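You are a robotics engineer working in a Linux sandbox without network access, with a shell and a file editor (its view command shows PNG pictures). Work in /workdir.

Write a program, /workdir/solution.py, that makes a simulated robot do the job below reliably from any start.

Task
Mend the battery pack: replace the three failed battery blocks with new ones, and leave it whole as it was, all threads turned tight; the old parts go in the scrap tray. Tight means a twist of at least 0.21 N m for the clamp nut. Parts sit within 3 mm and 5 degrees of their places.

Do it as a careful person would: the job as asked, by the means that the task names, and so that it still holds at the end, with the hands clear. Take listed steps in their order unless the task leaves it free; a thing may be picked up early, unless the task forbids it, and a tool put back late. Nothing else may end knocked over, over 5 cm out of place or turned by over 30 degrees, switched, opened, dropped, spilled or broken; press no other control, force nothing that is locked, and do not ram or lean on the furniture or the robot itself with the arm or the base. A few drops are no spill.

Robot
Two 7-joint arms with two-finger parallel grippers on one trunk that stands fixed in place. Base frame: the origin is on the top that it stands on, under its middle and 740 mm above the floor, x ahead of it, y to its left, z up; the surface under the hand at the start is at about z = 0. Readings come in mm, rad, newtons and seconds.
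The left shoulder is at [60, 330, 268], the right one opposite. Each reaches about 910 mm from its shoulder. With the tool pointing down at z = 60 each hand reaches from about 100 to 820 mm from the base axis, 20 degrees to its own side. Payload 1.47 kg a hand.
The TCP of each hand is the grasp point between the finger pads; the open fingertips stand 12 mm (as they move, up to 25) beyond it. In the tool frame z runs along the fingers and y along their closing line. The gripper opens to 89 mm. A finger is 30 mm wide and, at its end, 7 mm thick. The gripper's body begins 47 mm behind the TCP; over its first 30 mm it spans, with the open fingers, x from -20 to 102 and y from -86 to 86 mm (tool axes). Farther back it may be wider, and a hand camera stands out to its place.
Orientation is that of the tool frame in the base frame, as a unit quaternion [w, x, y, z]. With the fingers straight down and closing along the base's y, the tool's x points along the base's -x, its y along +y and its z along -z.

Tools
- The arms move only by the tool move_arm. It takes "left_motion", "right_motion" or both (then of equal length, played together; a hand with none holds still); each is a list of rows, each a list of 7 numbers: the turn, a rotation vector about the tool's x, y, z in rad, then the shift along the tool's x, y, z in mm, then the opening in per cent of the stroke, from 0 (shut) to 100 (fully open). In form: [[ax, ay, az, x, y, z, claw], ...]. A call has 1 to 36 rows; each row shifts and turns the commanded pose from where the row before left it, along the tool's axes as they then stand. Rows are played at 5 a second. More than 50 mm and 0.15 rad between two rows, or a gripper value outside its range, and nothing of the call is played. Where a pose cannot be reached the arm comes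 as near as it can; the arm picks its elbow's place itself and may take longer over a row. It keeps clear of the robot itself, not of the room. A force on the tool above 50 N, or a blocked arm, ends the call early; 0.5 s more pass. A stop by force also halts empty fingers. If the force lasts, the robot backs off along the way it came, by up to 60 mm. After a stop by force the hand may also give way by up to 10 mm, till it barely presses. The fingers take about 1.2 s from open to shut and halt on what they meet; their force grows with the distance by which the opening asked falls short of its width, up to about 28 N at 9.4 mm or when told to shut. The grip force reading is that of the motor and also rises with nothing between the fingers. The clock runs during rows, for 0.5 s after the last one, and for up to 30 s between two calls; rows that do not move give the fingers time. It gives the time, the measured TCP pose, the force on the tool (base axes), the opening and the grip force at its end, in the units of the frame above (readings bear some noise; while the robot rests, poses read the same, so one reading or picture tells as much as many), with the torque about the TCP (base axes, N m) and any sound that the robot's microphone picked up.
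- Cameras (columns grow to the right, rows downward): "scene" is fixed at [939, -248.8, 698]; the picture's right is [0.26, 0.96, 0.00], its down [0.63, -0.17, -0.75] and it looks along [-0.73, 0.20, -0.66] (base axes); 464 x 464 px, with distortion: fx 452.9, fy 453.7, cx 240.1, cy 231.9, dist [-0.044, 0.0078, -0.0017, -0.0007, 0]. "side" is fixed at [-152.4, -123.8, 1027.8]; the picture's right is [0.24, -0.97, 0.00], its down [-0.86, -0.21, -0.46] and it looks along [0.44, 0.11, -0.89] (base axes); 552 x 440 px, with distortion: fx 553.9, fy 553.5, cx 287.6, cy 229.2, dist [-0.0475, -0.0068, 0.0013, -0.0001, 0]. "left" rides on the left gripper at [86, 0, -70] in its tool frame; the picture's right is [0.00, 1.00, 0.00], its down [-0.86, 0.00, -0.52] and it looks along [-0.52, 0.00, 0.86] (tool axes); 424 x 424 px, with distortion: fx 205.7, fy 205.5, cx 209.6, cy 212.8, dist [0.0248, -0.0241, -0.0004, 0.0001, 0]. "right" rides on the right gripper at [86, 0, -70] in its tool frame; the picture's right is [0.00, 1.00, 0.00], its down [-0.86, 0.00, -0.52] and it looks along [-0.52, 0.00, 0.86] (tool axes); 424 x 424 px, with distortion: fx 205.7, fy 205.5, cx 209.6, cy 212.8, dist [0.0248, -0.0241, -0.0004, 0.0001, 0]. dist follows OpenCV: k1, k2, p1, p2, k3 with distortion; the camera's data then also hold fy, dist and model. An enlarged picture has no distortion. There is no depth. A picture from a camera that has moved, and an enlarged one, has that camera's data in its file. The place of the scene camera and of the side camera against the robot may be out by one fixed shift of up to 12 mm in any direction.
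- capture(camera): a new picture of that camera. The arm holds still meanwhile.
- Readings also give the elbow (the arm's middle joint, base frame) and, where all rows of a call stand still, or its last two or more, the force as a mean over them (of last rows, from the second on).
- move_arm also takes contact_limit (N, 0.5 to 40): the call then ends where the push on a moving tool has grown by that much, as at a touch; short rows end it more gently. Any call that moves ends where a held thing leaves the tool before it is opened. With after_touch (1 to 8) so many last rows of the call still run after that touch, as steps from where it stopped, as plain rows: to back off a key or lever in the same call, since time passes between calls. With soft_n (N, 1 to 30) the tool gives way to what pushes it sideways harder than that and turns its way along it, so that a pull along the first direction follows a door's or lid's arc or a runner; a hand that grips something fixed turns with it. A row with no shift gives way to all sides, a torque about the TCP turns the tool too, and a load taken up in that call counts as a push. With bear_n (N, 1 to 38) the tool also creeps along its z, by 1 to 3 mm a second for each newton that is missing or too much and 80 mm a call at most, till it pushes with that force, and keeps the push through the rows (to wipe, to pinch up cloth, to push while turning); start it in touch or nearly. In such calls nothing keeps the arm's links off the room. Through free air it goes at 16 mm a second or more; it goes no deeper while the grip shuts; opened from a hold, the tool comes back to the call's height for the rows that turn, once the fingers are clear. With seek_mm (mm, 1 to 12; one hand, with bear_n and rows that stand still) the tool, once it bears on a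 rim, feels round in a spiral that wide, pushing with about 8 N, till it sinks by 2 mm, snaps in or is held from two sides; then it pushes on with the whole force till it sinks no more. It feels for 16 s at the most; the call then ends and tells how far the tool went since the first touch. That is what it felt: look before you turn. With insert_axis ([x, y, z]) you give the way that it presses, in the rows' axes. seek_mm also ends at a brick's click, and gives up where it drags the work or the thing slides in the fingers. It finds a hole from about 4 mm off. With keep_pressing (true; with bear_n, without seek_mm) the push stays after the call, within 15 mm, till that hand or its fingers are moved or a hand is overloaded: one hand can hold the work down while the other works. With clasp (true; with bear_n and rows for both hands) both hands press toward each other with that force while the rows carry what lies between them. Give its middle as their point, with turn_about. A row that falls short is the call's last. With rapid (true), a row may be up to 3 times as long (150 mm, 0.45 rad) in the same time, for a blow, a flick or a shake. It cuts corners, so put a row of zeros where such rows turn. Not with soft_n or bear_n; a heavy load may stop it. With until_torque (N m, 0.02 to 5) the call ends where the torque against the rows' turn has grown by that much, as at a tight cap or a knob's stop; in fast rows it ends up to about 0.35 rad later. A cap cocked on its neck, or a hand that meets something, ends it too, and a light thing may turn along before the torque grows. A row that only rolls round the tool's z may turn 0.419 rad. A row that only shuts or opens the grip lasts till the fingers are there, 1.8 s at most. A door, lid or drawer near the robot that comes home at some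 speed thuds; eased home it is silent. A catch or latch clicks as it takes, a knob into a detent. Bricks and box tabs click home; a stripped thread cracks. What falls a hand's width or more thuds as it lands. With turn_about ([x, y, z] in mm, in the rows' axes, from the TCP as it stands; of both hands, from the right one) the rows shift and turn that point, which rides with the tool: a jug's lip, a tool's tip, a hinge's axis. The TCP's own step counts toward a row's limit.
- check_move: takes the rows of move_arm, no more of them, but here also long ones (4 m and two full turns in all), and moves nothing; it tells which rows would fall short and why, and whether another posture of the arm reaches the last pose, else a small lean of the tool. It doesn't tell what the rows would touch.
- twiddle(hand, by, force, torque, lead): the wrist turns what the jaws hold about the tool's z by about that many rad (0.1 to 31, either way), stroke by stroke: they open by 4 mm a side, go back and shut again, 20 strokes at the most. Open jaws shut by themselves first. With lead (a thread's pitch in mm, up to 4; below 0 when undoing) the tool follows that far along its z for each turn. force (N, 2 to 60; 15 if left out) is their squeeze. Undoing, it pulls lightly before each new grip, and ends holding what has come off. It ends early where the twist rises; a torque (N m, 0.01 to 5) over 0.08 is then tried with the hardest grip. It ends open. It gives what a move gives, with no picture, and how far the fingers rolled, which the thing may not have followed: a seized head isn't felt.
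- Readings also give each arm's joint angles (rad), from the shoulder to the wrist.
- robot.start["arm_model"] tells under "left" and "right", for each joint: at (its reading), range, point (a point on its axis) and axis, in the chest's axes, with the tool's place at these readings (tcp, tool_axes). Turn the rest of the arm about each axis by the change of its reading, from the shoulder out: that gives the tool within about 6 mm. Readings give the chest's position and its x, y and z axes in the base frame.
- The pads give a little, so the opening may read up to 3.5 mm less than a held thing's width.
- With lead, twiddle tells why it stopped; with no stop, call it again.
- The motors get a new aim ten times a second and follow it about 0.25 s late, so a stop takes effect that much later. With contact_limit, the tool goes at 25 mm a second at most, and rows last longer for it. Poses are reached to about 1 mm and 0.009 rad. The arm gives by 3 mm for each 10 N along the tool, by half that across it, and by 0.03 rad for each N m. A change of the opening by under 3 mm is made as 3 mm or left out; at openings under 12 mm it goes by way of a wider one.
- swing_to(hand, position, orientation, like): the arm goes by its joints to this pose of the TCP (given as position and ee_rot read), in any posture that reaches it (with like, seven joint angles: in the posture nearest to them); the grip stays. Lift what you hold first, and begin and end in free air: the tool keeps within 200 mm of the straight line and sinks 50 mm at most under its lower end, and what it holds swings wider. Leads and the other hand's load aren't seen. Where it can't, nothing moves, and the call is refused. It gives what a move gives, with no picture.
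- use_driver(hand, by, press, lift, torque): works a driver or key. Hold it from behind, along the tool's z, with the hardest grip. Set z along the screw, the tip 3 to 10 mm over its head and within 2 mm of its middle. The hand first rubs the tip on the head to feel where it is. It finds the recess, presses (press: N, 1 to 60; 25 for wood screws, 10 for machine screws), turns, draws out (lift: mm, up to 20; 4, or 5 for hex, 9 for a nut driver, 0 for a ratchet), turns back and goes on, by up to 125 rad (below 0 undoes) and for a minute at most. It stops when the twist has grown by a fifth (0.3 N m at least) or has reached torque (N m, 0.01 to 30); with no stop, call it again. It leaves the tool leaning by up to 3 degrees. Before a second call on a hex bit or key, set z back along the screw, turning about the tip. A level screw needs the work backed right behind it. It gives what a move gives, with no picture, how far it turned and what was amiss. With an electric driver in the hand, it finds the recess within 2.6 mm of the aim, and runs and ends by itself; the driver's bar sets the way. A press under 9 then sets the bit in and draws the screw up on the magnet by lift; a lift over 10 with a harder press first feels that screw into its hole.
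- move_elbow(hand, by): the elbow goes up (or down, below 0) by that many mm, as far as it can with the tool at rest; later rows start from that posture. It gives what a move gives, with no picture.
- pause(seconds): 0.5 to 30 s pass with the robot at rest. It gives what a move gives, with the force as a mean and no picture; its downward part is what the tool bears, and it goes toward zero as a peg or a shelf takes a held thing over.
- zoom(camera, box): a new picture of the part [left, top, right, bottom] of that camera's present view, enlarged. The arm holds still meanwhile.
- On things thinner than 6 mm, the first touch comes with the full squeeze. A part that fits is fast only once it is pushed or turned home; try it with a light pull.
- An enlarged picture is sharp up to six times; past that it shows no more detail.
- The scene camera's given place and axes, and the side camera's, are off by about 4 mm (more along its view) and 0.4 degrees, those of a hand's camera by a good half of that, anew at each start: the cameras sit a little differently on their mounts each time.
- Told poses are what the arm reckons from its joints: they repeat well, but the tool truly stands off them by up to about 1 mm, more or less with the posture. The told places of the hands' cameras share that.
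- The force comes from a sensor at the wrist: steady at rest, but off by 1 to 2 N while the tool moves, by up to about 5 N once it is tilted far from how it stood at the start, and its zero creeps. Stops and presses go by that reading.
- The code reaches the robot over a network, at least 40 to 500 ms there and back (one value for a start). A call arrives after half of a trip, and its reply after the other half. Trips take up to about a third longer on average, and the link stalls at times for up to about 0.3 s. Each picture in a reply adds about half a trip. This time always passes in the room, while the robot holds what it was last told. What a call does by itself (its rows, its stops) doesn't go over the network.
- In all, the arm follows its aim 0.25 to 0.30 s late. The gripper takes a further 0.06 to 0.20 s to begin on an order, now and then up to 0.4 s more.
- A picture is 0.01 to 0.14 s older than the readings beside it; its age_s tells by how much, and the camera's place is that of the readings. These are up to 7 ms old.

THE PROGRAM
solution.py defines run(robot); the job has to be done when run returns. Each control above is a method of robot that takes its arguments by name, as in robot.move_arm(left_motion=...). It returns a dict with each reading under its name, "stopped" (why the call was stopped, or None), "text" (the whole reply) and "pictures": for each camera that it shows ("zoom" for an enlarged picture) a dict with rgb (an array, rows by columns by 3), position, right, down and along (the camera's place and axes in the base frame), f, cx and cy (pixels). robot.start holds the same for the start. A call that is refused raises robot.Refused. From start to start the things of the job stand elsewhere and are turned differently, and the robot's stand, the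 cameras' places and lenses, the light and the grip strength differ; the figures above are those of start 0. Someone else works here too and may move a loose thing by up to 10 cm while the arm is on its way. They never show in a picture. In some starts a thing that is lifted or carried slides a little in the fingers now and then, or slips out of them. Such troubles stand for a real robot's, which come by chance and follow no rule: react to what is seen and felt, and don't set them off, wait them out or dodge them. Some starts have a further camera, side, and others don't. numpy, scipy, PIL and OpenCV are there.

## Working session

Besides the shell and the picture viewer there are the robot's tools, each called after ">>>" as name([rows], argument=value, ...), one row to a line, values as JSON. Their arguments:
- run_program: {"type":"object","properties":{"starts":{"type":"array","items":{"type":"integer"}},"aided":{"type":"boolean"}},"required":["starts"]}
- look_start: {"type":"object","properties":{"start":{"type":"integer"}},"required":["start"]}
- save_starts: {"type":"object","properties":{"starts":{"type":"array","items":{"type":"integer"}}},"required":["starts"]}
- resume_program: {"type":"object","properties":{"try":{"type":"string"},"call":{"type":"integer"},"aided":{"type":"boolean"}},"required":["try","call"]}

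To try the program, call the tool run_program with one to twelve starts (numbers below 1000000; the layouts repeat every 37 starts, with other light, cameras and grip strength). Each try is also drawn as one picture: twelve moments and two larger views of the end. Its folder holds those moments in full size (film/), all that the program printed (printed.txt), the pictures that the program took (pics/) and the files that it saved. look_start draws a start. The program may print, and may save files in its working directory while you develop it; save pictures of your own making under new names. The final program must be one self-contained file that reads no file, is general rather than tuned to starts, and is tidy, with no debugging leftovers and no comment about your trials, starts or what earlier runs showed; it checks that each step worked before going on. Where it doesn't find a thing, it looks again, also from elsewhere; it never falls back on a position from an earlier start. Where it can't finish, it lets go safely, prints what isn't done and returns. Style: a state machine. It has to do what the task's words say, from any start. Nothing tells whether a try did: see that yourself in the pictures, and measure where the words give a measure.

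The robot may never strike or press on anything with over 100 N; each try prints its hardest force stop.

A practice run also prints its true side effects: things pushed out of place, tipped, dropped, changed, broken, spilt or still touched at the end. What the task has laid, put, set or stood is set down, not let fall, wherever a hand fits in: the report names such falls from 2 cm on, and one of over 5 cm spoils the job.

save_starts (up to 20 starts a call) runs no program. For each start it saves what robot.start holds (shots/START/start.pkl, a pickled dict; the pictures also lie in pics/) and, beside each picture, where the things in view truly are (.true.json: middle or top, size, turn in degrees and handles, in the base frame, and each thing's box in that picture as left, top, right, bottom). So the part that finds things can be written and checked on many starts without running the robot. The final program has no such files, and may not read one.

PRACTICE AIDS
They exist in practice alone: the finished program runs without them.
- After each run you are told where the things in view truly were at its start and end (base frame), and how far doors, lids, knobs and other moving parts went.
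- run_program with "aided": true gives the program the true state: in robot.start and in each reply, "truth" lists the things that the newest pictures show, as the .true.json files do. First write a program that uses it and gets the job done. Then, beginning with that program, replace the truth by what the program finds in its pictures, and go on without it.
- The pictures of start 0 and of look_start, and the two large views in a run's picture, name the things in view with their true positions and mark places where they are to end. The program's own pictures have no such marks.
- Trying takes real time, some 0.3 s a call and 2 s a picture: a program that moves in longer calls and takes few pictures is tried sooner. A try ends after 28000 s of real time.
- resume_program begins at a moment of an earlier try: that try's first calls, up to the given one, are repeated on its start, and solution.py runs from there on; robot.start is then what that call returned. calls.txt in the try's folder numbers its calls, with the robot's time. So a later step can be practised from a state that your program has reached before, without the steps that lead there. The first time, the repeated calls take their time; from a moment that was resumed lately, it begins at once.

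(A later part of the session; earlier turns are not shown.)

```bash
cd /workdir && cat src/d_arm.py
```

```text
# ---------------------------------------------------------------- moving

SLIDE = 14.0    # how far a part may have slid down in the fingers


class Trouble(Exception):
    """A step did not go as it should."""


class Slip(Trouble):
    """A part fell out of the fingers."""


class Blocked(Trouble):
    """An arm did not get to a pose."""


class Arm:
    """One arm with its gripper and camera. It keeps track of the commanded pose, since rows are relative to it."""

    STROKE = 88.8       # mm of opening at 100 per cent
    WRIST = 145.0       # degrees that the last joint is turned either way when screwing
    PLAIN = (0, -31, -12, 119, -6, 90, 0)       # joint angles with the elbow up and the hand high, straight ahead

    def __init__(self, robot, side):
        self.robot, self.side, self.name = robot, side, f'{side} arm'
        self.sign = 1 if side == 'left' else -1
        self.readings = dict(robot.start)
        self.joints, self.first_pose = robot.start['arm_model'][side], self.pose
        self.shoulder = np.array(self.joints['point'][0][:2])
        self.lens = View(robot.start['pictures'][side])
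        self.camera_on_tool = inv(self.pose) @ self.lens.told
        self.mount = np.eye(4)          # correction of the camera's told place
        self.pack = None                # the pack's pose as this arm reckons it
        self.parked = False
        self.barred = []                # poses that it did not get to
        self.popped = False             # a bus bar was heard to come off its pins
        self.aim, self.landings = self.pose, 0
        self.opening = self.width
        self.grip = None                # the grip that it has on a part, or is about to take
        self.load, self.held = None, None   # the part in the fingers and its pose in the tool frame

    def read(self, name):
        return self.readings[f'{self.side}_{name}']

    @property
    def pose(self):
        w, x, y, z = self.read('ee_rot')
        T = np.eye(4)
        T[:3, :3] = Rotation.from_quat([x, y, z, w]).as_matrix()
        T[:3, 3] = self.read('position')
        return T

    @property
    def width(self):
        return float(self.read('width'))

    @property
    def angles(self):
        return np.degrees(self.read('joint angles'))

    @property
    def wrist(self):
        return self.angles[6]

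    @property
    def contorted(self):
        """Whether the shoulder or the wrist has turned over, which takes the joints to their stops."""
        return abs(self.angles[[2, 4]]).max() > 90 or self.angles[5] < 5

    def posed(self, angles):
        """The tool's pose at some joint angles."""
        T = np.eye(4)
        for angle, at, point, axis in zip(angles, *(self.joints[key] for key in ('at', 'point', 'axis'))):
            pivot = pose(*np.add(point, self.readings['chest position']))
            T = T @ pivot @ twist([0, 0, 0, *np.multiply(axis, angle - np.degrees(at))]) @ inv(pivot)
        return T @ self.first_pose

    def bearing(self, T):
        return np.degrees(np.arctan2(T[..., 1, 3] - self.shoulder[1], T[..., 0, 3] - self.shoulder[0]))

    def reach(self, T):
        """The level vector from the shoulder to the wrist with the tool at T."""
        return (T @ (*WRIST_POINT, 1))[..., :2] - self.shoulder

    def span(self, T):
        return np.linalg.norm(self.reach(T), axis=-1)

    def strain(self, T):
        """Prices a pose of the tool. Fingers that point away from the shoulder may make the wrist turn over."""
        lean, outward = 1 + T[..., 2, 2], (T[..., :2, 2] * self.reach(T)).sum(-1) / (self.span(T) + 1)
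        return abs(self.span(T) - 415) * (0.04 + 0.5 * lean) + 15 * lean + 100 * np.maximum(outward - 0.25, 0)

    def winding(self, T):
        """How far the wrist is turned from its lower stop with the tool at T; it cannot pass 0 or 360."""
        return (self.sign * (heading(T) - self.bearing(T)) + 5) % 360 - 5

    def upright(self, x, y, z, winding):
        """The tool pointing down at a place, with the wrist wound so far."""
        return pose(x, y, z, self.bearing(pose(x, y)) + self.sign * winding) @ DOWN

    def takes(self, T):
        """Whether a pose of the tool lies within the arm's range and the wrist's."""
        return within_lean(T) and 20 < self.winding(T) < 335 and 130 < self.span(T) < 700

    def hull(self):
        """Points on the hand and on what it holds, also where that may have slid to, in the tool frame."""
        points = gripper_points(round(max(self.width, self.opening)))
        if self.load is None:
            return points
        load = apply(self.held, self.load.model.skin[:200, :3])
        return np.r_[points, load, load + (0, 0, SLIDE - 4)]

    # -- paths

    def back(self, T, distance):
        """The tool's pose after backing off: straight up with a load, else along its pads."""
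        return backed(T, distance) if self.load is None else raised(T, distance)

    def line(self, target, step=40.0, start=None):
        """Poses in a straight line to a target that is turned but little."""
        start = self.aim if start is None else start
        whole = untwist(inv(start) @ target)
        count = int(max(np.linalg.norm(whole[:3]) / step, np.linalg.norm(whole[3:]) / 8) + 0.999)
        return [start @ twist(whole * k / count) for k in range(1, count + 1)]

    def sweep(self, start, end, turning):
        """Poses from start to end that keep off the shoulder and the wrist's stops.

        The hand turns during the stretch of the way given as turning.
        """
        share = np.linspace(0, 1, 401)[:, None]
        points = start[:3, 3] + share * (end[:3, 3] - start[:3, 3])
        offsets = points[:, :2] - self.shoulder
        radius = np.linalg.norm(offsets, axis=1, keepdims=True)
        least = np.minimum(radius[0] + share * (radius[-1] - radius[0]), 260)
        points[:, :2] = self.shoulder + offsets * np.maximum(least / radius, 1)
        w0, w1 = self.wrist + 180 + wrap(self.winding(start) - self.wrist - 180), self.winding(end)
        lean0, lean1 = (untwist(inv(pose(yaw=heading(T)) @ DOWN) @ T)[3:] for T in (start, end))
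        turn = ramp(share, *turning)
        bearing = np.degrees(np.unwrap(np.arctan2(offsets[:, 1], offsets[:, 0])))[:, None]
        path = np.c_[points, bearing + self.sign * (w0 + turn * (w1 - w0)), lean0 + turn * (lean1 - lean0)]
        steps = np.diff(path, axis=0)
        effort = np.maximum(np.linalg.norm(steps[:, :3], axis=1) / 42, np.linalg.norm(steps[:, 3:], axis=1) / 8)
        effort = np.r_[0, np.cumsum(effort + 1e-9)]
        marks = np.linspace(0, effort[-1], int(effort[-1]) + 2)[1:]
        return [pose(*p[:4]) @ DOWN @ twist([0, 0, 0, *p[4:]])
                for p in np.transpose([np.interp(marks, effort, column) for column in path.T])]

    def progress(self, poses):
        """The pose on a path that is nearest to the measured one: there a stop leaves the commanded pose."""
        nearest = []
        for a, b in zip(poses, poses[1:]):
            row, done = untwist(inv(a) @ b), untwist(inv(a) @ self.pose)
            part = row * np.clip(row @ done / (row @ row + 1e-9), -1, 1)
            nearest.append((np.linalg.norm(done - part), a @ twist(part)))
        return min(nearest, key=lambda pair: pair[0])[1]

    def rows(self, poses):
        """Rows through the poses. The arm takes them rounded, so each makes up for what the last left out."""
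        claw, at, rows = min(100.0, 100 * self.opening / self.STROKE), self.aim, []
        for T in poses:
            step = untwist(inv(at) @ T)
            turn, shift = np.radians(step[3:]).round(4), step[:3].round(1)
            rows.append([*turn.tolist(), *shift.tolist(), float(claw)])
            at = at @ twist([*shift, *np.degrees(turn)])
        return rows

    def reaches(self, poses):
        """Whether the arm can follow these poses from where it is."""
        if any(alike(T, barred, 40, 20) for T, barred in product(poses, self.barred)):
            return False
        stride = len(poses) // 36 + 1
        rows = self.rows(poses[(len(poses) - 1) % stride::stride])
        return 'fall short' not in self.robot.check_move(**{self.side + '_motion': rows})['text']

    # -- motions

    def play(self, poses, **options):
        """Moves through the poses. Tells whether a limit among the options ended the move early."""
        for first in range(0, len(poses), 36):
            chunk = poses[first:first + 36]
            reply = self.robot.move_arm(**{self.side + '_motion': self.rows(chunk)}, **options)
            self.readings, self.parked = reply, False
            self.popped |= self.heard('pop')
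            short = 'out of reach' in reply['text'] or reply['stopped'] and not options
            if short:
                self.aim, self.landings = self.pose, 0
            else:
                self.aim = self.progress([self.aim] + chunk) if reply['stopped'] else chunk[-1]
            if self.load is not None and (self.width < 6 or 'left the tool' in reply['text']):
                part = self.unload('astray')
                part.lost, part.fell, self.aim, self.landings = True, True, self.pose, 0
                raise Slip(f'the {part.name} slipped out of the fingers')
            if short:
                self.barred += [self.pose] if reply['stopped'] and 'leant' in reply['text'] else []
                raise Blocked(f'the {self.name} did not get there')
            if reply['stopped']:
                return True
        return False

    def fly(self, poses):
        """Moves through free air, where the measured pose tells how well the commanded one is known."""
        if poses is None:
            raise Trouble(f'there is no way for the {self.name}')
        if poses:
            self.play(poses)
            self.landings += 1
            error = untwist(inv(self.aim) @ self.pose)
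            self.aim = self.aim @ twist(error / (1 if abs(error).max() > 2.5 else min(self.landings, 6)))

    def feel(self, target, limit, step=8.0):
        """Moves in a line until the push grows by limit N; tells whether it did."""
        return self.play(self.line(target, step), contact_limit=limit)

    def bear(self, poses, force):
        """Moves through the poses while it pushes along the tool with a force."""
        self.play(poses, bear_n=force)
        self.aim, self.landings = self.pose, 0

    def lift_elbow(self):
        """Brings the elbow back up if it has drifted to the side."""
        if abs(np.sin(np.radians(self.angles[1:3])).prod()) > 0.2:
            self.readings = self.robot.move_elbow(hand=self.side, by=300)

    def swing(self, way):
        """Moves through a row of joint angles, in stretches so short that the tool cannot swing wide."""
        stretch = np.cumsum(abs(np.diff(way, axis=0)).max(1)) // 45
        for angles in way[1:][np.diff(stretch, append=-1) != 0]:
            T = self.posed(angles)
            x, y, z, w = Rotation.from_matrix(T[:3, :3]).as_quat().tolist()
            with suppress(self.robot.Refused):
                self.readings = self.robot.swing_to(hand=self.side, position=T[:3, 3].tolist(),
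                                                    orientation=[w, x, y, z], like=np.radians(angles).tolist())
        self.aim, self.landings, self.parked = self.pose, 0, False

    def hold(self, part, T):
        """Counts a part at the pose T as held. The fingers centre it and square it up."""
        off = untwist(inv(self.pose) @ T @ self.grip.pose)
        self.load, self.held = part, twist(off * (1, 0, 1, 0, 1, 0)) @ inv(self.grip.pose)
        part.place, part.fell = 'hand', False

    def unload(self, place):
        part, self.load = self.load, None
        part.place, part.pose = place, self.pose @ self.held
        return part

    def heard(self, sound):
        return any(sound in line for line in self.readings['text'].splitlines() if 'heard' in line)

    def set_fingers(self, opening):
        self.opening = opening
        self.play([self.aim])

    def room(self, way):
        """Degrees that the wrist can still turn clockwise (way 1) or back (way -1), as seen from above."""
        return self.WRIST + self.sign * way * self.wrist

    def spin(self, start, axis, angle, lead=0.0, step=23.5, **options):
        """Turns clockwise from a pose about an upright axis, sinking by lead a turn.

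        Gives the angle turned, and whether a limit ended the turn.
        """
        wrist, pivot = self.wrist, pose(*axis)
        poses = [pivot @ pose(z=-lead * a / 360, yaw=-a) @ inv(pivot) @ start
                 for a in np.linspace(0, angle, int(abs(angle) / step) + 2)]
        stopped = self.play(self.line(start, 5) + poses[1:], **options)
        rough = self.sign * (wrist - self.wrist)
        return rough + wrap(heading(start) - heading(self.pose) - rough), stopped

    # -- pictures

    def look(self, focus=None, at_load=False):
        """A picture from the hand's camera, enlarged round the points of focus if there are any."""
        height, width = self.lens.open.shape
        side = width
        if focus is not None:
            pixels = self.lens.project(focus, self.pose @ self.camera_on_tool @ self.mount)[0]
            low, high = pixels.min(0).clip(0, width), pixels.max(0).clip(0, width)
            side = int(max((high - low).max() * 1.1 + 24, width / 5.5))
        if side < 0.85 * width:
            left, top = (int(v) for v in ((low + high - side) / 2).clip(0, (width - side, height - side)))
            picture = self.robot.zoom(camera=self.side, box=[left, top, left + side, top + side])['pictures']['zoom']
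        else:
            picture = self.robot.capture(camera=self.side)['pictures'][self.side]
        cover = gripper_solids(self.width)
        if self.load is not None and not at_load:
            load = apply(self.held, self.load.model.corners * (1.03, 1.15, 1))
            cover.append(np.r_[load, load + (0, 0, SLIDE - 4)])
        return View(picture, self.mount, [apply(self.pose, solid) for solid in cover])
```

```bash
cd /workdir && cat src/e_bench.py
```

```text
# ---------------------------------------------------------------- the bench

SAFE_HEIGHT = 80.0      # above whatever may stand on the table unseen


class Part:
    """A thing on the bench. Its place is 'pack', 'table', 'tray', 'hand' or, if it lies any other way, 'astray'."""

    def __init__(self, name, model, home=None):
        self.name, self.model = name, model
        self.place, self.pose = None if home is None else 'pack', None
        self.home = np.eye(4) if home is None else home     # where it belongs, in the pack's frame
        self.lost = True        # it has to be looked for
        self.arm = None         # the arm that takes it off the pack
        self.spot = None        # room on the table that is kept for it
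        self.fast = True        # turned tight, or snapped home
        self.fell = False       # it came to lie where it does by slipping out of the fingers
        self.tries = 0          # to take it from there
        self.failures = []      # grips that did not work


def gap(points, things):
    """How far each point is from the nearest of some things, given as (model, pose); below 0 inside."""
    gaps = np.full(points.shape[:-1], 150.0)
    for model, T in things:
        local = apply(inv(T), points)
        apart = outside(abs(local - model.centre) - model.half)
        near = apart < np.minimum(gaps, 20)
        apart[near] = model.gap(local[near])
        gaps = np.minimum(gaps, apart)
    return gaps


def clearance(tool, points, things):
    """The least gap that points on the tool have on its way in to a pose."""
    return gap(np.array([apply(backed(tool, way), points) for way in (0, 12, 30, 60, 110)]), things).min()


def best_opening(tool, width, things):
    """The opening that leaves the fingers most room round a part that is among the things, as (room, opening)."""
    openings = [round(width + extra, 1) for extra in (3.4, 6, 11, 20)]
    return max(((min(clearance(tool, gripper_points(opening), things), 9), opening) for opening in openings),
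               key=lambda choice: choice[0])


class Bench:
    """What stands on the table, for keeping clear of it and for finding room and grips."""

    CELL = 5.0

    def __init__(self, parts, arms):
        self.parts = parts
        self.fixtures = [(COLUMN, pose(*at)) for at in ((0, 0), *(arm.shoulder for arm in arms))]
        self.floor = grid((350, 0), (350, 650), self.CELL, 0)
        self.bare = np.zeros(self.floor.shape[:2])      # room to anything unknown, and half that to the top's edge
        self.top = np.array([[0, -650], [700, 650]])    # limits of the table top

    def chart(self, views, pack):
        """Maps the table top, the leaflet that leans behind the pack and whatever else lies about.

        Beyond the top's sides there may be walls.
        """
        maps = mosaic(views, ('table', 'white'), self.floor)[0]
        table = cv2.blur(maps['table'], (3, 3)) > 0.5
        inner = self.floor[distance_transform_edt(np.pad(table, 1))[1:-1, 1:-1] > 4, :2]
        self.top = np.array([inner.min(0) - 15, inner.max(0) + 15])
        self.fixtures += [(WALL, pose(350, side * (max(side * edge, 540) + 120 + WALL.half[1])))
                          for side, edge in zip((-1, 1), self.top[:, 1])]
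        paper = self.floor[cv2.morphologyEx(np.uint8(maps['white'] > 0.5), cv2.MORPH_OPEN, np.ones((3, 7))) > 0]
        paper = paper[(paper[:, 0] > pack[0, 3] + 75) & (abs(paper[:, 1] - pack[1, 3]) < 400)]
        feet = []
        for yaw in range(-30, 31) if len(paper) else ():
            x, y, _ = apply(pose(yaw=-yaw), paper).T
            foot = y[x < x.min() + 10]
            feet.append((len(foot), pose(yaw=yaw) @ pose(x.min(), (foot.min() + foot.max()) / 2, pitch=22)))
        if feet:
            self.fixtures.append((LEAFLET, max(feet, key=lambda foot: foot[0])[1] @ pose(LEAFLET.half[0], 0, -80)))
        odd = np.max([view.sample(view.open * (1 - view.expect(self.things(), self.top).known),
                                  view.project(self.floor)[0]) for view in views], 0) > 0.5
        odd = cv2.morphologyEx(np.uint8(odd & ~table), cv2.MORPH_OPEN, np.ones((3, 3))) > 0
        on_top = ((self.floor[..., :2] > inner.min(0)) & (self.floor[..., :2] < inner.max(0))).all(-1)
        self.bare = self.CELL * np.minimum(distance_transform_edt(~odd), distance_transform_edt(on_top) / 2)

    def things(self, *skip):
        """The model and pose of all that is known, but for the parts and places to skip."""
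        return self.fixtures + [(part.model, part.pose) for part in self.parts
                                if not part.lost and part not in skip and part.place not in (*skip, 'hand')]

    def contents(self, holder):
        """A part and, if it is the pack or the tray, all that is in it."""
        return [part for part in self.parts
                if part is holder or holder.model in (PACK, TRAY) and part.place == holder.place]

    def shift(self, holder, T):
        """Takes note that a part stands at T, with all that is in it."""
        move = T @ inv(holder.pose)
        for part in self.contents(holder):
            part.pose = move @ part.pose

    def grasps(self, part, T, arms, rank):
        """Ways to take a part that lies at T, the best first, as (arm, grip, opening); rank prices an arm and grip."""
        things = self.things(part) + [(part.model, T)]

        def priced(grips):
            for (number, grip), arm in product(enumerate(grips), arms):
                tool = T @ grip.pose
                if tool[2, 2] < -0.5 and arm.takes(tool):
                    failed = sum(alike(grip.pose, other.pose, 12, 25) for other in part.failures)
                    cost = (rank(arm, grip) + grip.cost + 60 * failed + arm.strain(tool)
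                            + abs(arm.winding(tool) - arm.winding(arm.aim)) / 60)
                    yield cost, (grip.cost, number, arm.side), arm, grip, None

        queue = [(45, (), None, None, None), *priced(part.model.usual_grips)]
        heapify(queue)
        while queue:
            cost, key, arm, grip, opening = heappop(queue)
            if arm is None:
                for entry in priced(part.model.other_grips):
                    heappush(queue, (entry[0] + cost, *entry[1:]))
            elif opening is not None:
                yield arm, grip, opening
            else:
                tool = T @ grip.pose
                points = apply(tool, gripper_points(round(grip.width + 3.4, 1)))
                if points[:, 2].min() > 1.5 and gap(points, things).min() > -0.8:
                    room, opening = best_opening(tool, grip.width, things)
                    low = apply(tool, gripper_points(opening))[:, 2].min()
                    if room > -0.8 and low > 1.5:
                        heappush(queue, (cost + 60 / (room + 1.2) + 10 / low, key, arm, grip, opening))

    def free_spots(self, arm, part, rest, grip, tray=None):
        """Poses in which an arm can lay a part on the bare table or in the tray, as (cost, pose), the best first.

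        Room that is kept for other parts comes last.
        """
        things = self.things(part)
        if tray:
            floor = grid((0, 0), TRAY.half[:2], self.CELL, 0)
            layouts = [(0, raised(tray.pose, TRAY_FLOOR), floor, (TRAY.half - 4 - abs(floor))[..., :2].min(-1),
                        self.things(part, tray))]
        else:
            kept = [(other.model, other.spot) for other in self.parts if other is not part and other.spot is not None]
            layouts = [(toll, np.eye(4), self.floor, self.bare, others)
                       for toll, others in ((0, things + kept), (200, things))[:1 + bool(kept)]]
        half = abs(apply(rest, part.model.corners)).max(0)[:2]
        offsets = grid((0, 0), (half.max() + 10,) * 2, self.CELL, 0)
        hand = gripper_points(round(part.model.width + 11))
        hull = np.r_[hand, apply(inv(grip), part.model.skin[:200, :3])]
        for toll, frame, floor, bare, others in layouts:
            places, spots = apply(frame, floor), {}
            room = np.float32(np.min([bare, *(gap(places + (0, 0, z), others) for z in (8, 45))], 0))
            for yaw in range(0, 360, 90 if tray else 15):
                margin = cv2.erode(room, np.uint8((abs(offsets @ pose(yaw=yaw)[:3, :3])[..., :2] <= half + 1).all(-1)))
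                tools = np.tile(frame @ pose(yaw=yaw) @ rest @ grip, (*margin.shape, 1, 1))
                tools[..., :3, 3] += places - frame[:3, 3]
                span, winding = arm.span(tools), arm.winding(tools)
                cost = (toll + np.linalg.norm(places - part.pose[:3, 3], axis=-1) / 20 + arm.strain(tools)
                        + abs(winding - arm.winding(part.pose @ grip)) / 30
                        - (np.linalg.norm(floor, axis=-1) / 2 if tray else np.minimum(margin, 50)))
                usable = (margin > 12) & (span > (160 if tray else 235)) & (span < 600) & (abs(winding - 180) < 140)
                for i, j in sorted(np.argwhere(usable), key=lambda at: -cost[at[0], at[1]]):
                    spots[yaw, i // 10, j // 10] = cost[i, j], *floor[i, j], yaw
            for cost, *spot in sorted(spots.values()):
                T = frame @ pose(*spot) @ rest
                if clearance(T @ grip, hull, others) > 10 and (not tray or clearance(T @ grip, hand, things) > 1):
                    yield cost, T

    def unwinding(self, arm):
        """Joint angles that lead to the plain posture: of all joints at once or with the wrist first or last."""
        def room(way):
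            points = np.array([apply(arm.posed(angles), hull) for angles in way])
            return min(gap(points, self.things()).min(), points[..., 2].min() - SAFE_HEIGHT)

        hull, share, wrist = arm.hull(), np.linspace(0, 1, 41)[:, None], np.arange(7) > 3
        return max((arm.angles + ramp(share, begin, begin + length) * (arm.PLAIN - arm.angles)
                    for begin, length in ((0, 1), (wrist / 2, 0.5), (~wrist / 2, 0.5))), key=room)

    def hover(self, arm, T):
        """The nearest pose back from T at which the hand can move sideways."""
        ways, hull = np.arange(0, 200, 6.0), arm.hull()
        points = np.array([apply(arm.back(T, way), hull) for way in ways])
        gaps = gap(points, self.things()).min(1)
        blocked = (gaps < min(12, gaps[-1] - 1)) | (points[..., 2].min(1) < SAFE_HEIGHT)
        return arm.back(T, ways[blocked].max(initial=-6) + 6)

    def route(self, arm, target):
        """Poses to a target in free air: up as far as needed, across, and down. None if there is no way."""
        hull, things, ends = arm.hull(), self.things(), (arm.aim, target)
        margin = min(8, *(gap(apply(T, hull), things).min() - 1 for T in ends))
        lowest = max(max(T[2, 3], SAFE_HEIGHT + T[2, 3] - apply(T, hull)[:, 2].min()) for T in ends)
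        for height, turning in product(np.arange(lowest, lowest + 330, 20), ((0, 1), (0, 0.4), (0.6, 1))):
            start, end = (raised(T, height - T[2, 3]) for T in ends)
            way = arm.sweep(start, end, turning)
            points = np.array([apply(T, hull) for T in way])
            if points[..., 2].min() > SAFE_HEIGHT - 8 and gap(points, things).min() > margin:
                return arm.line(start) + way + arm.line(target, start=end)
        return None
```

```bash
cd /workdir && cat src/f_hands.py
```

```text
# ---------------------------------------------------------------- handling

# How far each freedom of a pose may be off before a fit: x, y, z, roll, pitch, yaw.
STANDING, END_SEEN = (5, 5, 0.01, 0.01, 0.01, 4), (0.1, 5, 0.7, 0.01, 0.01, 2)
LYING, IN_HAND, MOUNT = (3, 3, 3, 3, 3, 3), (0.2, 0.5, 4, 0.1, 0.1, 0.5), (3, 3, 4, 0.3, 0.3, 0.3)
GOOD_FIT = 0.45
SNUG, ENOUGH, TIGHT = 0.15, 0.27, 0.36      # twists, in N m
# Shifts of a part along and across itself, and of its ends in a turn, that are tried when it does not go in.
NUDGES = ((0, 0, 0), (1.1, 0, 0), (-1.1, 0, 0), (0, 1.1, 0), (0, -1.1, 0), (0, 0, 1), (0, 0, -1),
          *product((1.1, -1.1), (1.1, -1.1), (0,)), (2.3, 0, 0), (-2.3, 0, 0))


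class Hands:
    """The skills that the steps of the job are made of. One arm works at a time; the other is parked."""

    def __init__(self, robot, pack, parts):
        self.pack = pack
        self.arms = [Arm(robot, side) for side in ('left', 'right')]
        self.bench = Bench(parts, self.arms)

    # -- getting about

    def unwind(self):
        """Takes the working arm up, and back into the plain posture."""
        arm = self.arm
        with suppress(Blocked):
            arm.fly(arm.line(raised(arm.aim, max(600 - apply(arm.aim, WRIST_POINT)[2], 0))))
        arm.swing(self.bench.unwinding(arm))

    def route(self, target):
        """Poses to a target in free air, once the working arm is in a posture to set out from."""
        if self.arm.contorted and self.arm.load is None:
            self.unwind()
        self.arm.lift_elbow()
        return self.bench.route(self.arm, target)

    def travel(self, target):
        self.arm.fly(self.route(target))

    def approach(self, T):
        self.travel(self.bench.hover(self.arm, T))

    def rise(self):
        self.arm.fly(self.arm.line(self.bench.hover(self.arm, self.arm.aim), 12))

    def park(self, arm):
        """Takes an arm out of the other's way, to its own side."""
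        for _ in range(2):
            if not arm.parked:
                self.arm = arm
                self.travel(arm.upright(330, arm.sign * 500, 380, np.clip(arm.winding(arm.aim), 60, 300)))
                arm.lift_elbow()
                arm.parked = not arm.contorted

    def use(self, arm):
        self.park(self.arms[arm is self.arms[0]])
        self.arm = arm
        if arm.pack is not None:
            self.bench.shift(self.pack, arm.pack)

    def nearest(self, T):
        return min(self.arms, key=lambda arm: arm.span(T))

    def can_go(self, T):
        """Whether the working arm gets to a pose, coming from above."""
        above = self.bench.hover(self.arm, T)
        route = self.route(above)
        return route is not None and self.arm.reaches(route + self.arm.line(T, 20, above))

    def first_reachable(self, choices):
        """The first of some (arm, tool pose, opening, choice) that can be reached; that arm is then the working one."""
        missed = []
        for arm, tool, opening, choice in choices:
            if len(missed) > 24:
                break
            if not any(other is arm and alike(T, tool, 70, 14) for other, T in missed):
                self.use(arm)
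                arm.opening = opening
                if self.can_go(tool):
                    return choice
                missed.append((arm, tool))
        return None

    def advance(self, target, slack, overshoot=0.0, rim=0.0):
        """Goes in to a pose from above, feeling its way; tells whether it came within slack mm of it.

        From the height of a rim on it goes slowly, and it pushes harder only once it is past that.
        """
        arm = self.arm
        way = (arm.back(target, 1) - target)[:3, 3]
        above, end = arm.back(target, (arm.aim - target)[:3, 3] @ way), arm.back(target, -overshoot)
        if not alike(arm.aim, above, 0.15, 0.1):
            arm.fly(arm.line(above))
        slow = arm.back(target, rim + 3) if rim else end
        arm.play(arm.line(slow, 8) + arm.line(end, 1.8, slow), contact_limit=4)
        if slack <= (arm.pose - target)[:3, 3] @ way < (rim - 4 if rim else np.inf):
            arm.feel(end, 9, 2 if rim else 8)
        return (arm.pose - target)[:3, 3] @ way < slack

    # -- looking

    def look(self, focus, *skip):
        return self.arm.look(focus).expect(self.bench.things(*skip), self.bench.top)

    def orbit(self, centre, height, aside, focus, turn):
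        """Views from all round a place, as far as the arm gets there."""
        arm, views = self.arm, []
        windings = np.array([30, 120, 210, 300]) + turn % 30
        for winding in windings[::-1 if arm.winding(arm.aim) > 180 else 1]:
            x, y = apply(arm.upright(*centre, 0, winding), (aside, 0, 0))[:2]
            offset = np.array([max(x, 210), y]) - arm.shoulder
            x, y = arm.shoulder + offset * np.clip(np.linalg.norm(offset), 270, 600) / np.linalg.norm(offset)
            tool = self.bench.hover(arm, arm.upright(x, y, height, winding))
            if self.can_go(tool):
                self.travel(tool)
                views.append(self.look(focus))
        return views

    def sight(self, part, spread=STANDING, strict=False):
        """Looks at a part where it is thought to be; tells whether it is there. Unless strict, its colours will do.

        Its pose is put right if it stands a little off, but in the pack it has to be in its seat.
        """
        model, views = part.model, [self.look(apply(part.pose, part.model.corners * 1.1), part)]
        nearby = refine(views, model, np.array([part.pose] * 4), ((4, 600, 8, 8), (2, 2000, 8, 2)), True)[0]
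        guesses = [(part.pose, (2, 1.5, 1))] * (part.place == 'pack') + [(part.pose, WIDE), (nearby, WIDE)]
        for T, spans in guesses if part.place != 'astray' else ():
            T, _, quality = fit(views, model, T, spread, spans)
            if quality > GOOD_FIT:
                T = levelled(T, part.pose[2, 3])
                if part.place == 'pack':
                    part.lost = not alike(T, part.pose, 3, 360)
                elif not alike(T, part.pose, 1.2, 1):
                    self.bench.shift(part, T)
                return not part.lost
        (here, area), (there, _) = (np.ravel(weigh(views, model.skin, T[None])) for T in (part.pose, nearby))
        part.lost = strict or likeness(views, model, part.pose)[0] < 0.5 or here + 0.06 * area < 0.78 * there
        return not part.lost

    def see_load(self):
        """Sees how far a block has slid down in the fingers."""
        arm, model = self.arm, self.arm.load.model
        views = [arm.look(apply(arm.pose @ arm.held, model.corners), at_load=True)]
        T, _, quality = max((fit(views, model, arm.pose @ pose(z=slide) @ arm.held, IN_HAND, (4, 2, 1, 1))
                             for slide in (0, 4, 8, 12)), key=lambda result: result[2])
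        if quality > GOOD_FIT:
            arm.held[2, 3] = (inv(arm.pose) @ T)[2, 3]

    def feel_load(self, seat, rim):
        """Lets a bar touch the posts of its seat beside its holes. That levels it and tells how far it has slid."""
        arm = self.arm
        tool = raised(seat, rim) @ pose(x=6.5) @ inv(arm.held)
        self.approach(tool)
        if not self.advance(tool, SLIDE, overshoot=4, rim=SLIDE) or (arm.pose - tool)[2, 3] < -2.5:
            raise Trouble(f'the {arm.load.name} does not meet its posts')
        arm.held = pose(z=(arm.pose - tool)[2, 3]) @ arm.held
        self.rise()

    # -- taking

    def close_in(self, part):
        """Brings the open fingers round a part, looking on the way; tells whether it stayed where it was."""
        grip, length = self.arm.grip, part.model.half[0]
        long = length > 100 and part.place != 'astray' and grip.cost == 0
        self.approach(part.pose @ grip.pose @ pose(x=length - 90 if long else 0))   # with the near end in view
        if not self.sight(part):
            return False
        if long:
            self.approach(part.pose @ grip.pose)
        for way in (0,) if part.place == 'pack' or part.model.half[2] > 25 else (32, 0):
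            if not self.advance(backed(part.pose @ grip.pose, way), 2.5):
                part.lost = part.place != 'pack'
                part.failures.append(grip)
                raise Trouble(f'the fingers do not get round the {part.name}')
            if part.place != 'pack' and not self.sight(part, END_SEEN if long else STANDING):
                self.rise()
                return False
        return True

    def reach_for(self, part, arms, rank):
        """Brings open fingers round a part. Where no grip fits, it is drawn into the open instead."""
        ways = self.bench.grasps(part, part.pose, arms, rank)
        grip = self.first_reachable((arm, part.pose @ grip.pose, opening, grip) for arm, grip, opening in ways)
        if grip is None:
            self.drag(part)
            return False
        self.arm.grip = grip
        return self.close_in(part)

    def squeeze(self, part):
        arm = self.arm
        arm.set_fingers(0)
        if abs(arm.width - arm.grip.width) > (4 if arm.grip.cost == 0 else 7):
            part.lost = part.place != 'pack'
            part.failures.append(arm.grip)
            raise Trouble(f'the fingers did not close on the {part.name}')

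    def pick(self, part, arms, rank):
        """Takes a part up; tells whether it has it. One that lies astray may be caught, so it is lifted gently."""
        part.tries += 1
        if not self.reach_for(part, arms, rank):
            return False
        arm, astray = self.arm, part.place == 'astray'
        self.squeeze(part)
        arm.hold(part, part.pose)
        before = arm.aim
        if astray and arm.feel(self.bench.hover(arm, before), 18):
            arm.feel(before, 10)
            self.let_go('astray')
            part.lost = True
            part.failures.append(arm.grip)
            raise Trouble(f'the {part.name} is caught')
        self.rise()
        part.tries, part.failures = 0, []
        return True

    def drag(self, part):
        """Draws a part toward open room, with shut fingertips pressed on it."""
        if part.place == 'pack':
            raise Trouble(f'no hand gets to the {part.name}')
        things, skin, hand = self.bench.things(part), part.model.skin[:400], gripper_points(0)
        points, middle = apply(part.pose, skin[:, :3]), apply(part.pose, part.model.centre)
        tops = points[skin[:, 3:6] @ part.pose[2, :3] > 0.7 * np.linalg.norm(skin[:, 3:6], axis=1)]
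        tops = tops[np.argsort(np.linalg.norm((tops - middle)[:, :2], axis=1) - tops[:, 2])[:60:4]]
        ways = ring(0, 0, 0, 50)
        rooms = gap(points + np.multiply.outer((0.1, 0.3, 0.6, 1), ways)[:, :, None], things).min(-1)
        worth = np.minimum(rooms, 30).sum(0) + 20 * np.minimum(rooms.min(0), 0) - np.hypot(*(middle + ways - (350, 0, 0)).T[:2]) / 20

        def choices():
            for way, top, yaw, arm in product(ways[np.argsort(-worth)[:3]], tops, range(0, 360, 30), self.arms):
                tool = pose(*top, yaw) @ pose(z=fingertip(0)) @ DOWN
                end = pose(*way) @ tool
                if all(arm.takes(T) and clearance(T, hand, things) > 1.5 for T in (tool, end)):
                    yield arm, tool, 0, (tool, end)

        choice = self.first_reachable(choices())
        if choice is None:
            raise Trouble(f'no hand gets to the {part.name}')
        arm, (tool, end) = self.arm, choice
        self.approach(tool)
        part.lost = True
        if self.advance(tool, 6, overshoot=6):
            arm.bear(arm.line(raised(end, arm.aim[2, 3] - tool[2, 3]), 4), 7)
        self.rise()

    # -- placing

    def let_go(self, place, seat=None):
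        """Opens the fingers as far as there is room. The part is taken to stand in a seat if one is given."""
        arm = self.arm
        part, tool = arm.unload(place), arm.aim
        if seat is not None:
            tool = pose(*(seat - part.pose)[:3, 3]) @ arm.pose
            part.pose = seat
        opening = best_opening(tool, arm.grip.width, self.bench.things())[1]
        sunk = 1.5 - apply(arm.aim, gripper_points(opening))[:, 2].min()
        arm.play(arm.line(raised(arm.aim, max(sunk, 0))))
        arm.set_fingers(opening)

    def topple(self):
        """Lets go of a bar that stands on an edge, and draws it over with the upper finger."""
        arm, way = self.arm, -self.arm.aim[:3, 2] * (1, 1, 0)
        arm.unload('astray')
        arm.opening, slid = arm.width + 3.5, pose(*16 * way / np.linalg.norm(way)) @ arm.aim
        arm.play(arm.line(slid, 2) + arm.line(raised(slid, 30), 6, slid))

    def bring_over(self, spots):
        """Carries the load over the first of the spots that the arm gets to, and gives that spot."""
        arm = self.arm
        spot = self.first_reachable((arm, spot @ inv(arm.held), 0, spot) for spot in spots)
        if spot is None:
            raise Trouble(f'there is no room for the {arm.load.name}')
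        self.approach(spot @ inv(arm.held))
        return spot

    def set_down(self, spot, place):
        """Lays the load on a spot that the hand is over. If it does not stand there as meant, it counts as lost."""
        arm, part = self.arm, self.arm.load
        if not self.advance(spot @ inv(arm.held), SLIDE, overshoot=6):
            self.bench.bare[np.linalg.norm(self.bench.floor - spot[:3, 3], axis=-1) < 40] = 0
            for other in self.bench.parts:
                near = other.place in ('table', 'tray', 'astray') and np.linalg.norm((other.pose - spot)[:2, 3]) < 250
                other.lost |= near
            raise Trouble(f'the {part.name} met something on its way down')
        if arm.grip.cost == 0:
            self.let_go(place, levelled(arm.pose @ arm.held, spot[2, 3]))
        elif part.model.nearest_rest(spot)[0] % 1:
            self.topple()
        else:
            self.let_go('astray')
        self.rise()
        part.lost = part.place == 'astray' or not self.sight(part)

    def insert(self, goal, rim, slack, holds=lambda: True, prepare=lambda: None):
        """Brings the load down past a rim into its seat, trying round it until it goes in and holds."""
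        arm = self.arm
        for along, across, turn in NUDGES:
            seat = goal @ pose(along, across, 0, np.degrees(turn / arm.load.model.half[0]))
            self.approach(seat @ inv(arm.held))
            prepare()
            if self.advance(seat @ inv(arm.held), slack, 5, rim) and holds():
                return
            self.rise()
        raise Trouble(f'the {arm.load.name} does not go into its place')

    def snaps(self):
        """Presses the load down, harder and harder; tells whether it snapped home."""
        for force in (30, 38):
            self.arm.bear([self.arm.aim] * 6, force)
            if self.arm.heard('snap'):
                return True
        return False

    def touch(self, bar):
        """Sets the shut fingertips on a bar in the pack; gives how much too high its top is."""
        arm, top = self.arm, raised(bar.pose, 2 * bar.model.half[2] + fingertip(0)) @ DOWN
        tool = min((top, top @ pose(yaw=180)), key=lambda T: abs(arm.winding(T) - 180))
        arm.set_fingers(0)
        self.approach(tool)
        self.advance(tool, 2, overshoot=4)
        return (arm.pose - tool)[2, 3]

    # -- threads

    def regrip(self, nut, way):
        """Takes a fresh grip on a nut, with the wrist wound back for a turn clockwise (way 1) or back (way -1)."""
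        arm, axis = self.arm, nut.pose[:2, 3]
        if arm.opening < NUT.width:
            arm.set_fingers(NUT.width + 9)
        arm.spin(pose(*axis, nut.pose[2, 3] + NUT.height, heading(arm.aim)) @ DOWN, axis, -way * max(arm.room(-way), 0))
        self.squeeze(nut)

    def turn(self, nut, angle, **options):
        """Turns the nut in the fingers clockwise; tells whether a limit among the options stopped it."""
        turned, stopped = self.arm.spin(self.arm.aim, nut.pose[:2, 3], angle, THREAD, **options)
        nut.pose = raised(nut.pose, -turned * THREAD / 360)
        return stopped

    def wring(self, nut, goal):
        """Turns a nut on in steps until it bears a twist at rest; gives the most that it bore."""
        arm, most = self.arm, 0.0
        for _ in range(140):
            if arm.opening > 0 or arm.room(1) < 0:
                self.regrip(nut, 1)
            self.turn(nut, 15 if most < 0.13 else 4)
            most = max(most, arm.read('ft_torque')[2])
            if most > goal:
                break
        nut.pose = levelled(nut.pose, NUT_SEAT if most > SNUG else max(nut.pose[2, 3], NUT_SEAT))
        return most

    def on_thread(self):
        """Tries the nut in the fingers with a light pull; if it comes off, it stays lifted."""
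        arm, before = self.arm, self.arm.aim
        if not arm.feel(raised(before, 6), 5, 1.5):
            return False
        arm.play([before])
        return True
```

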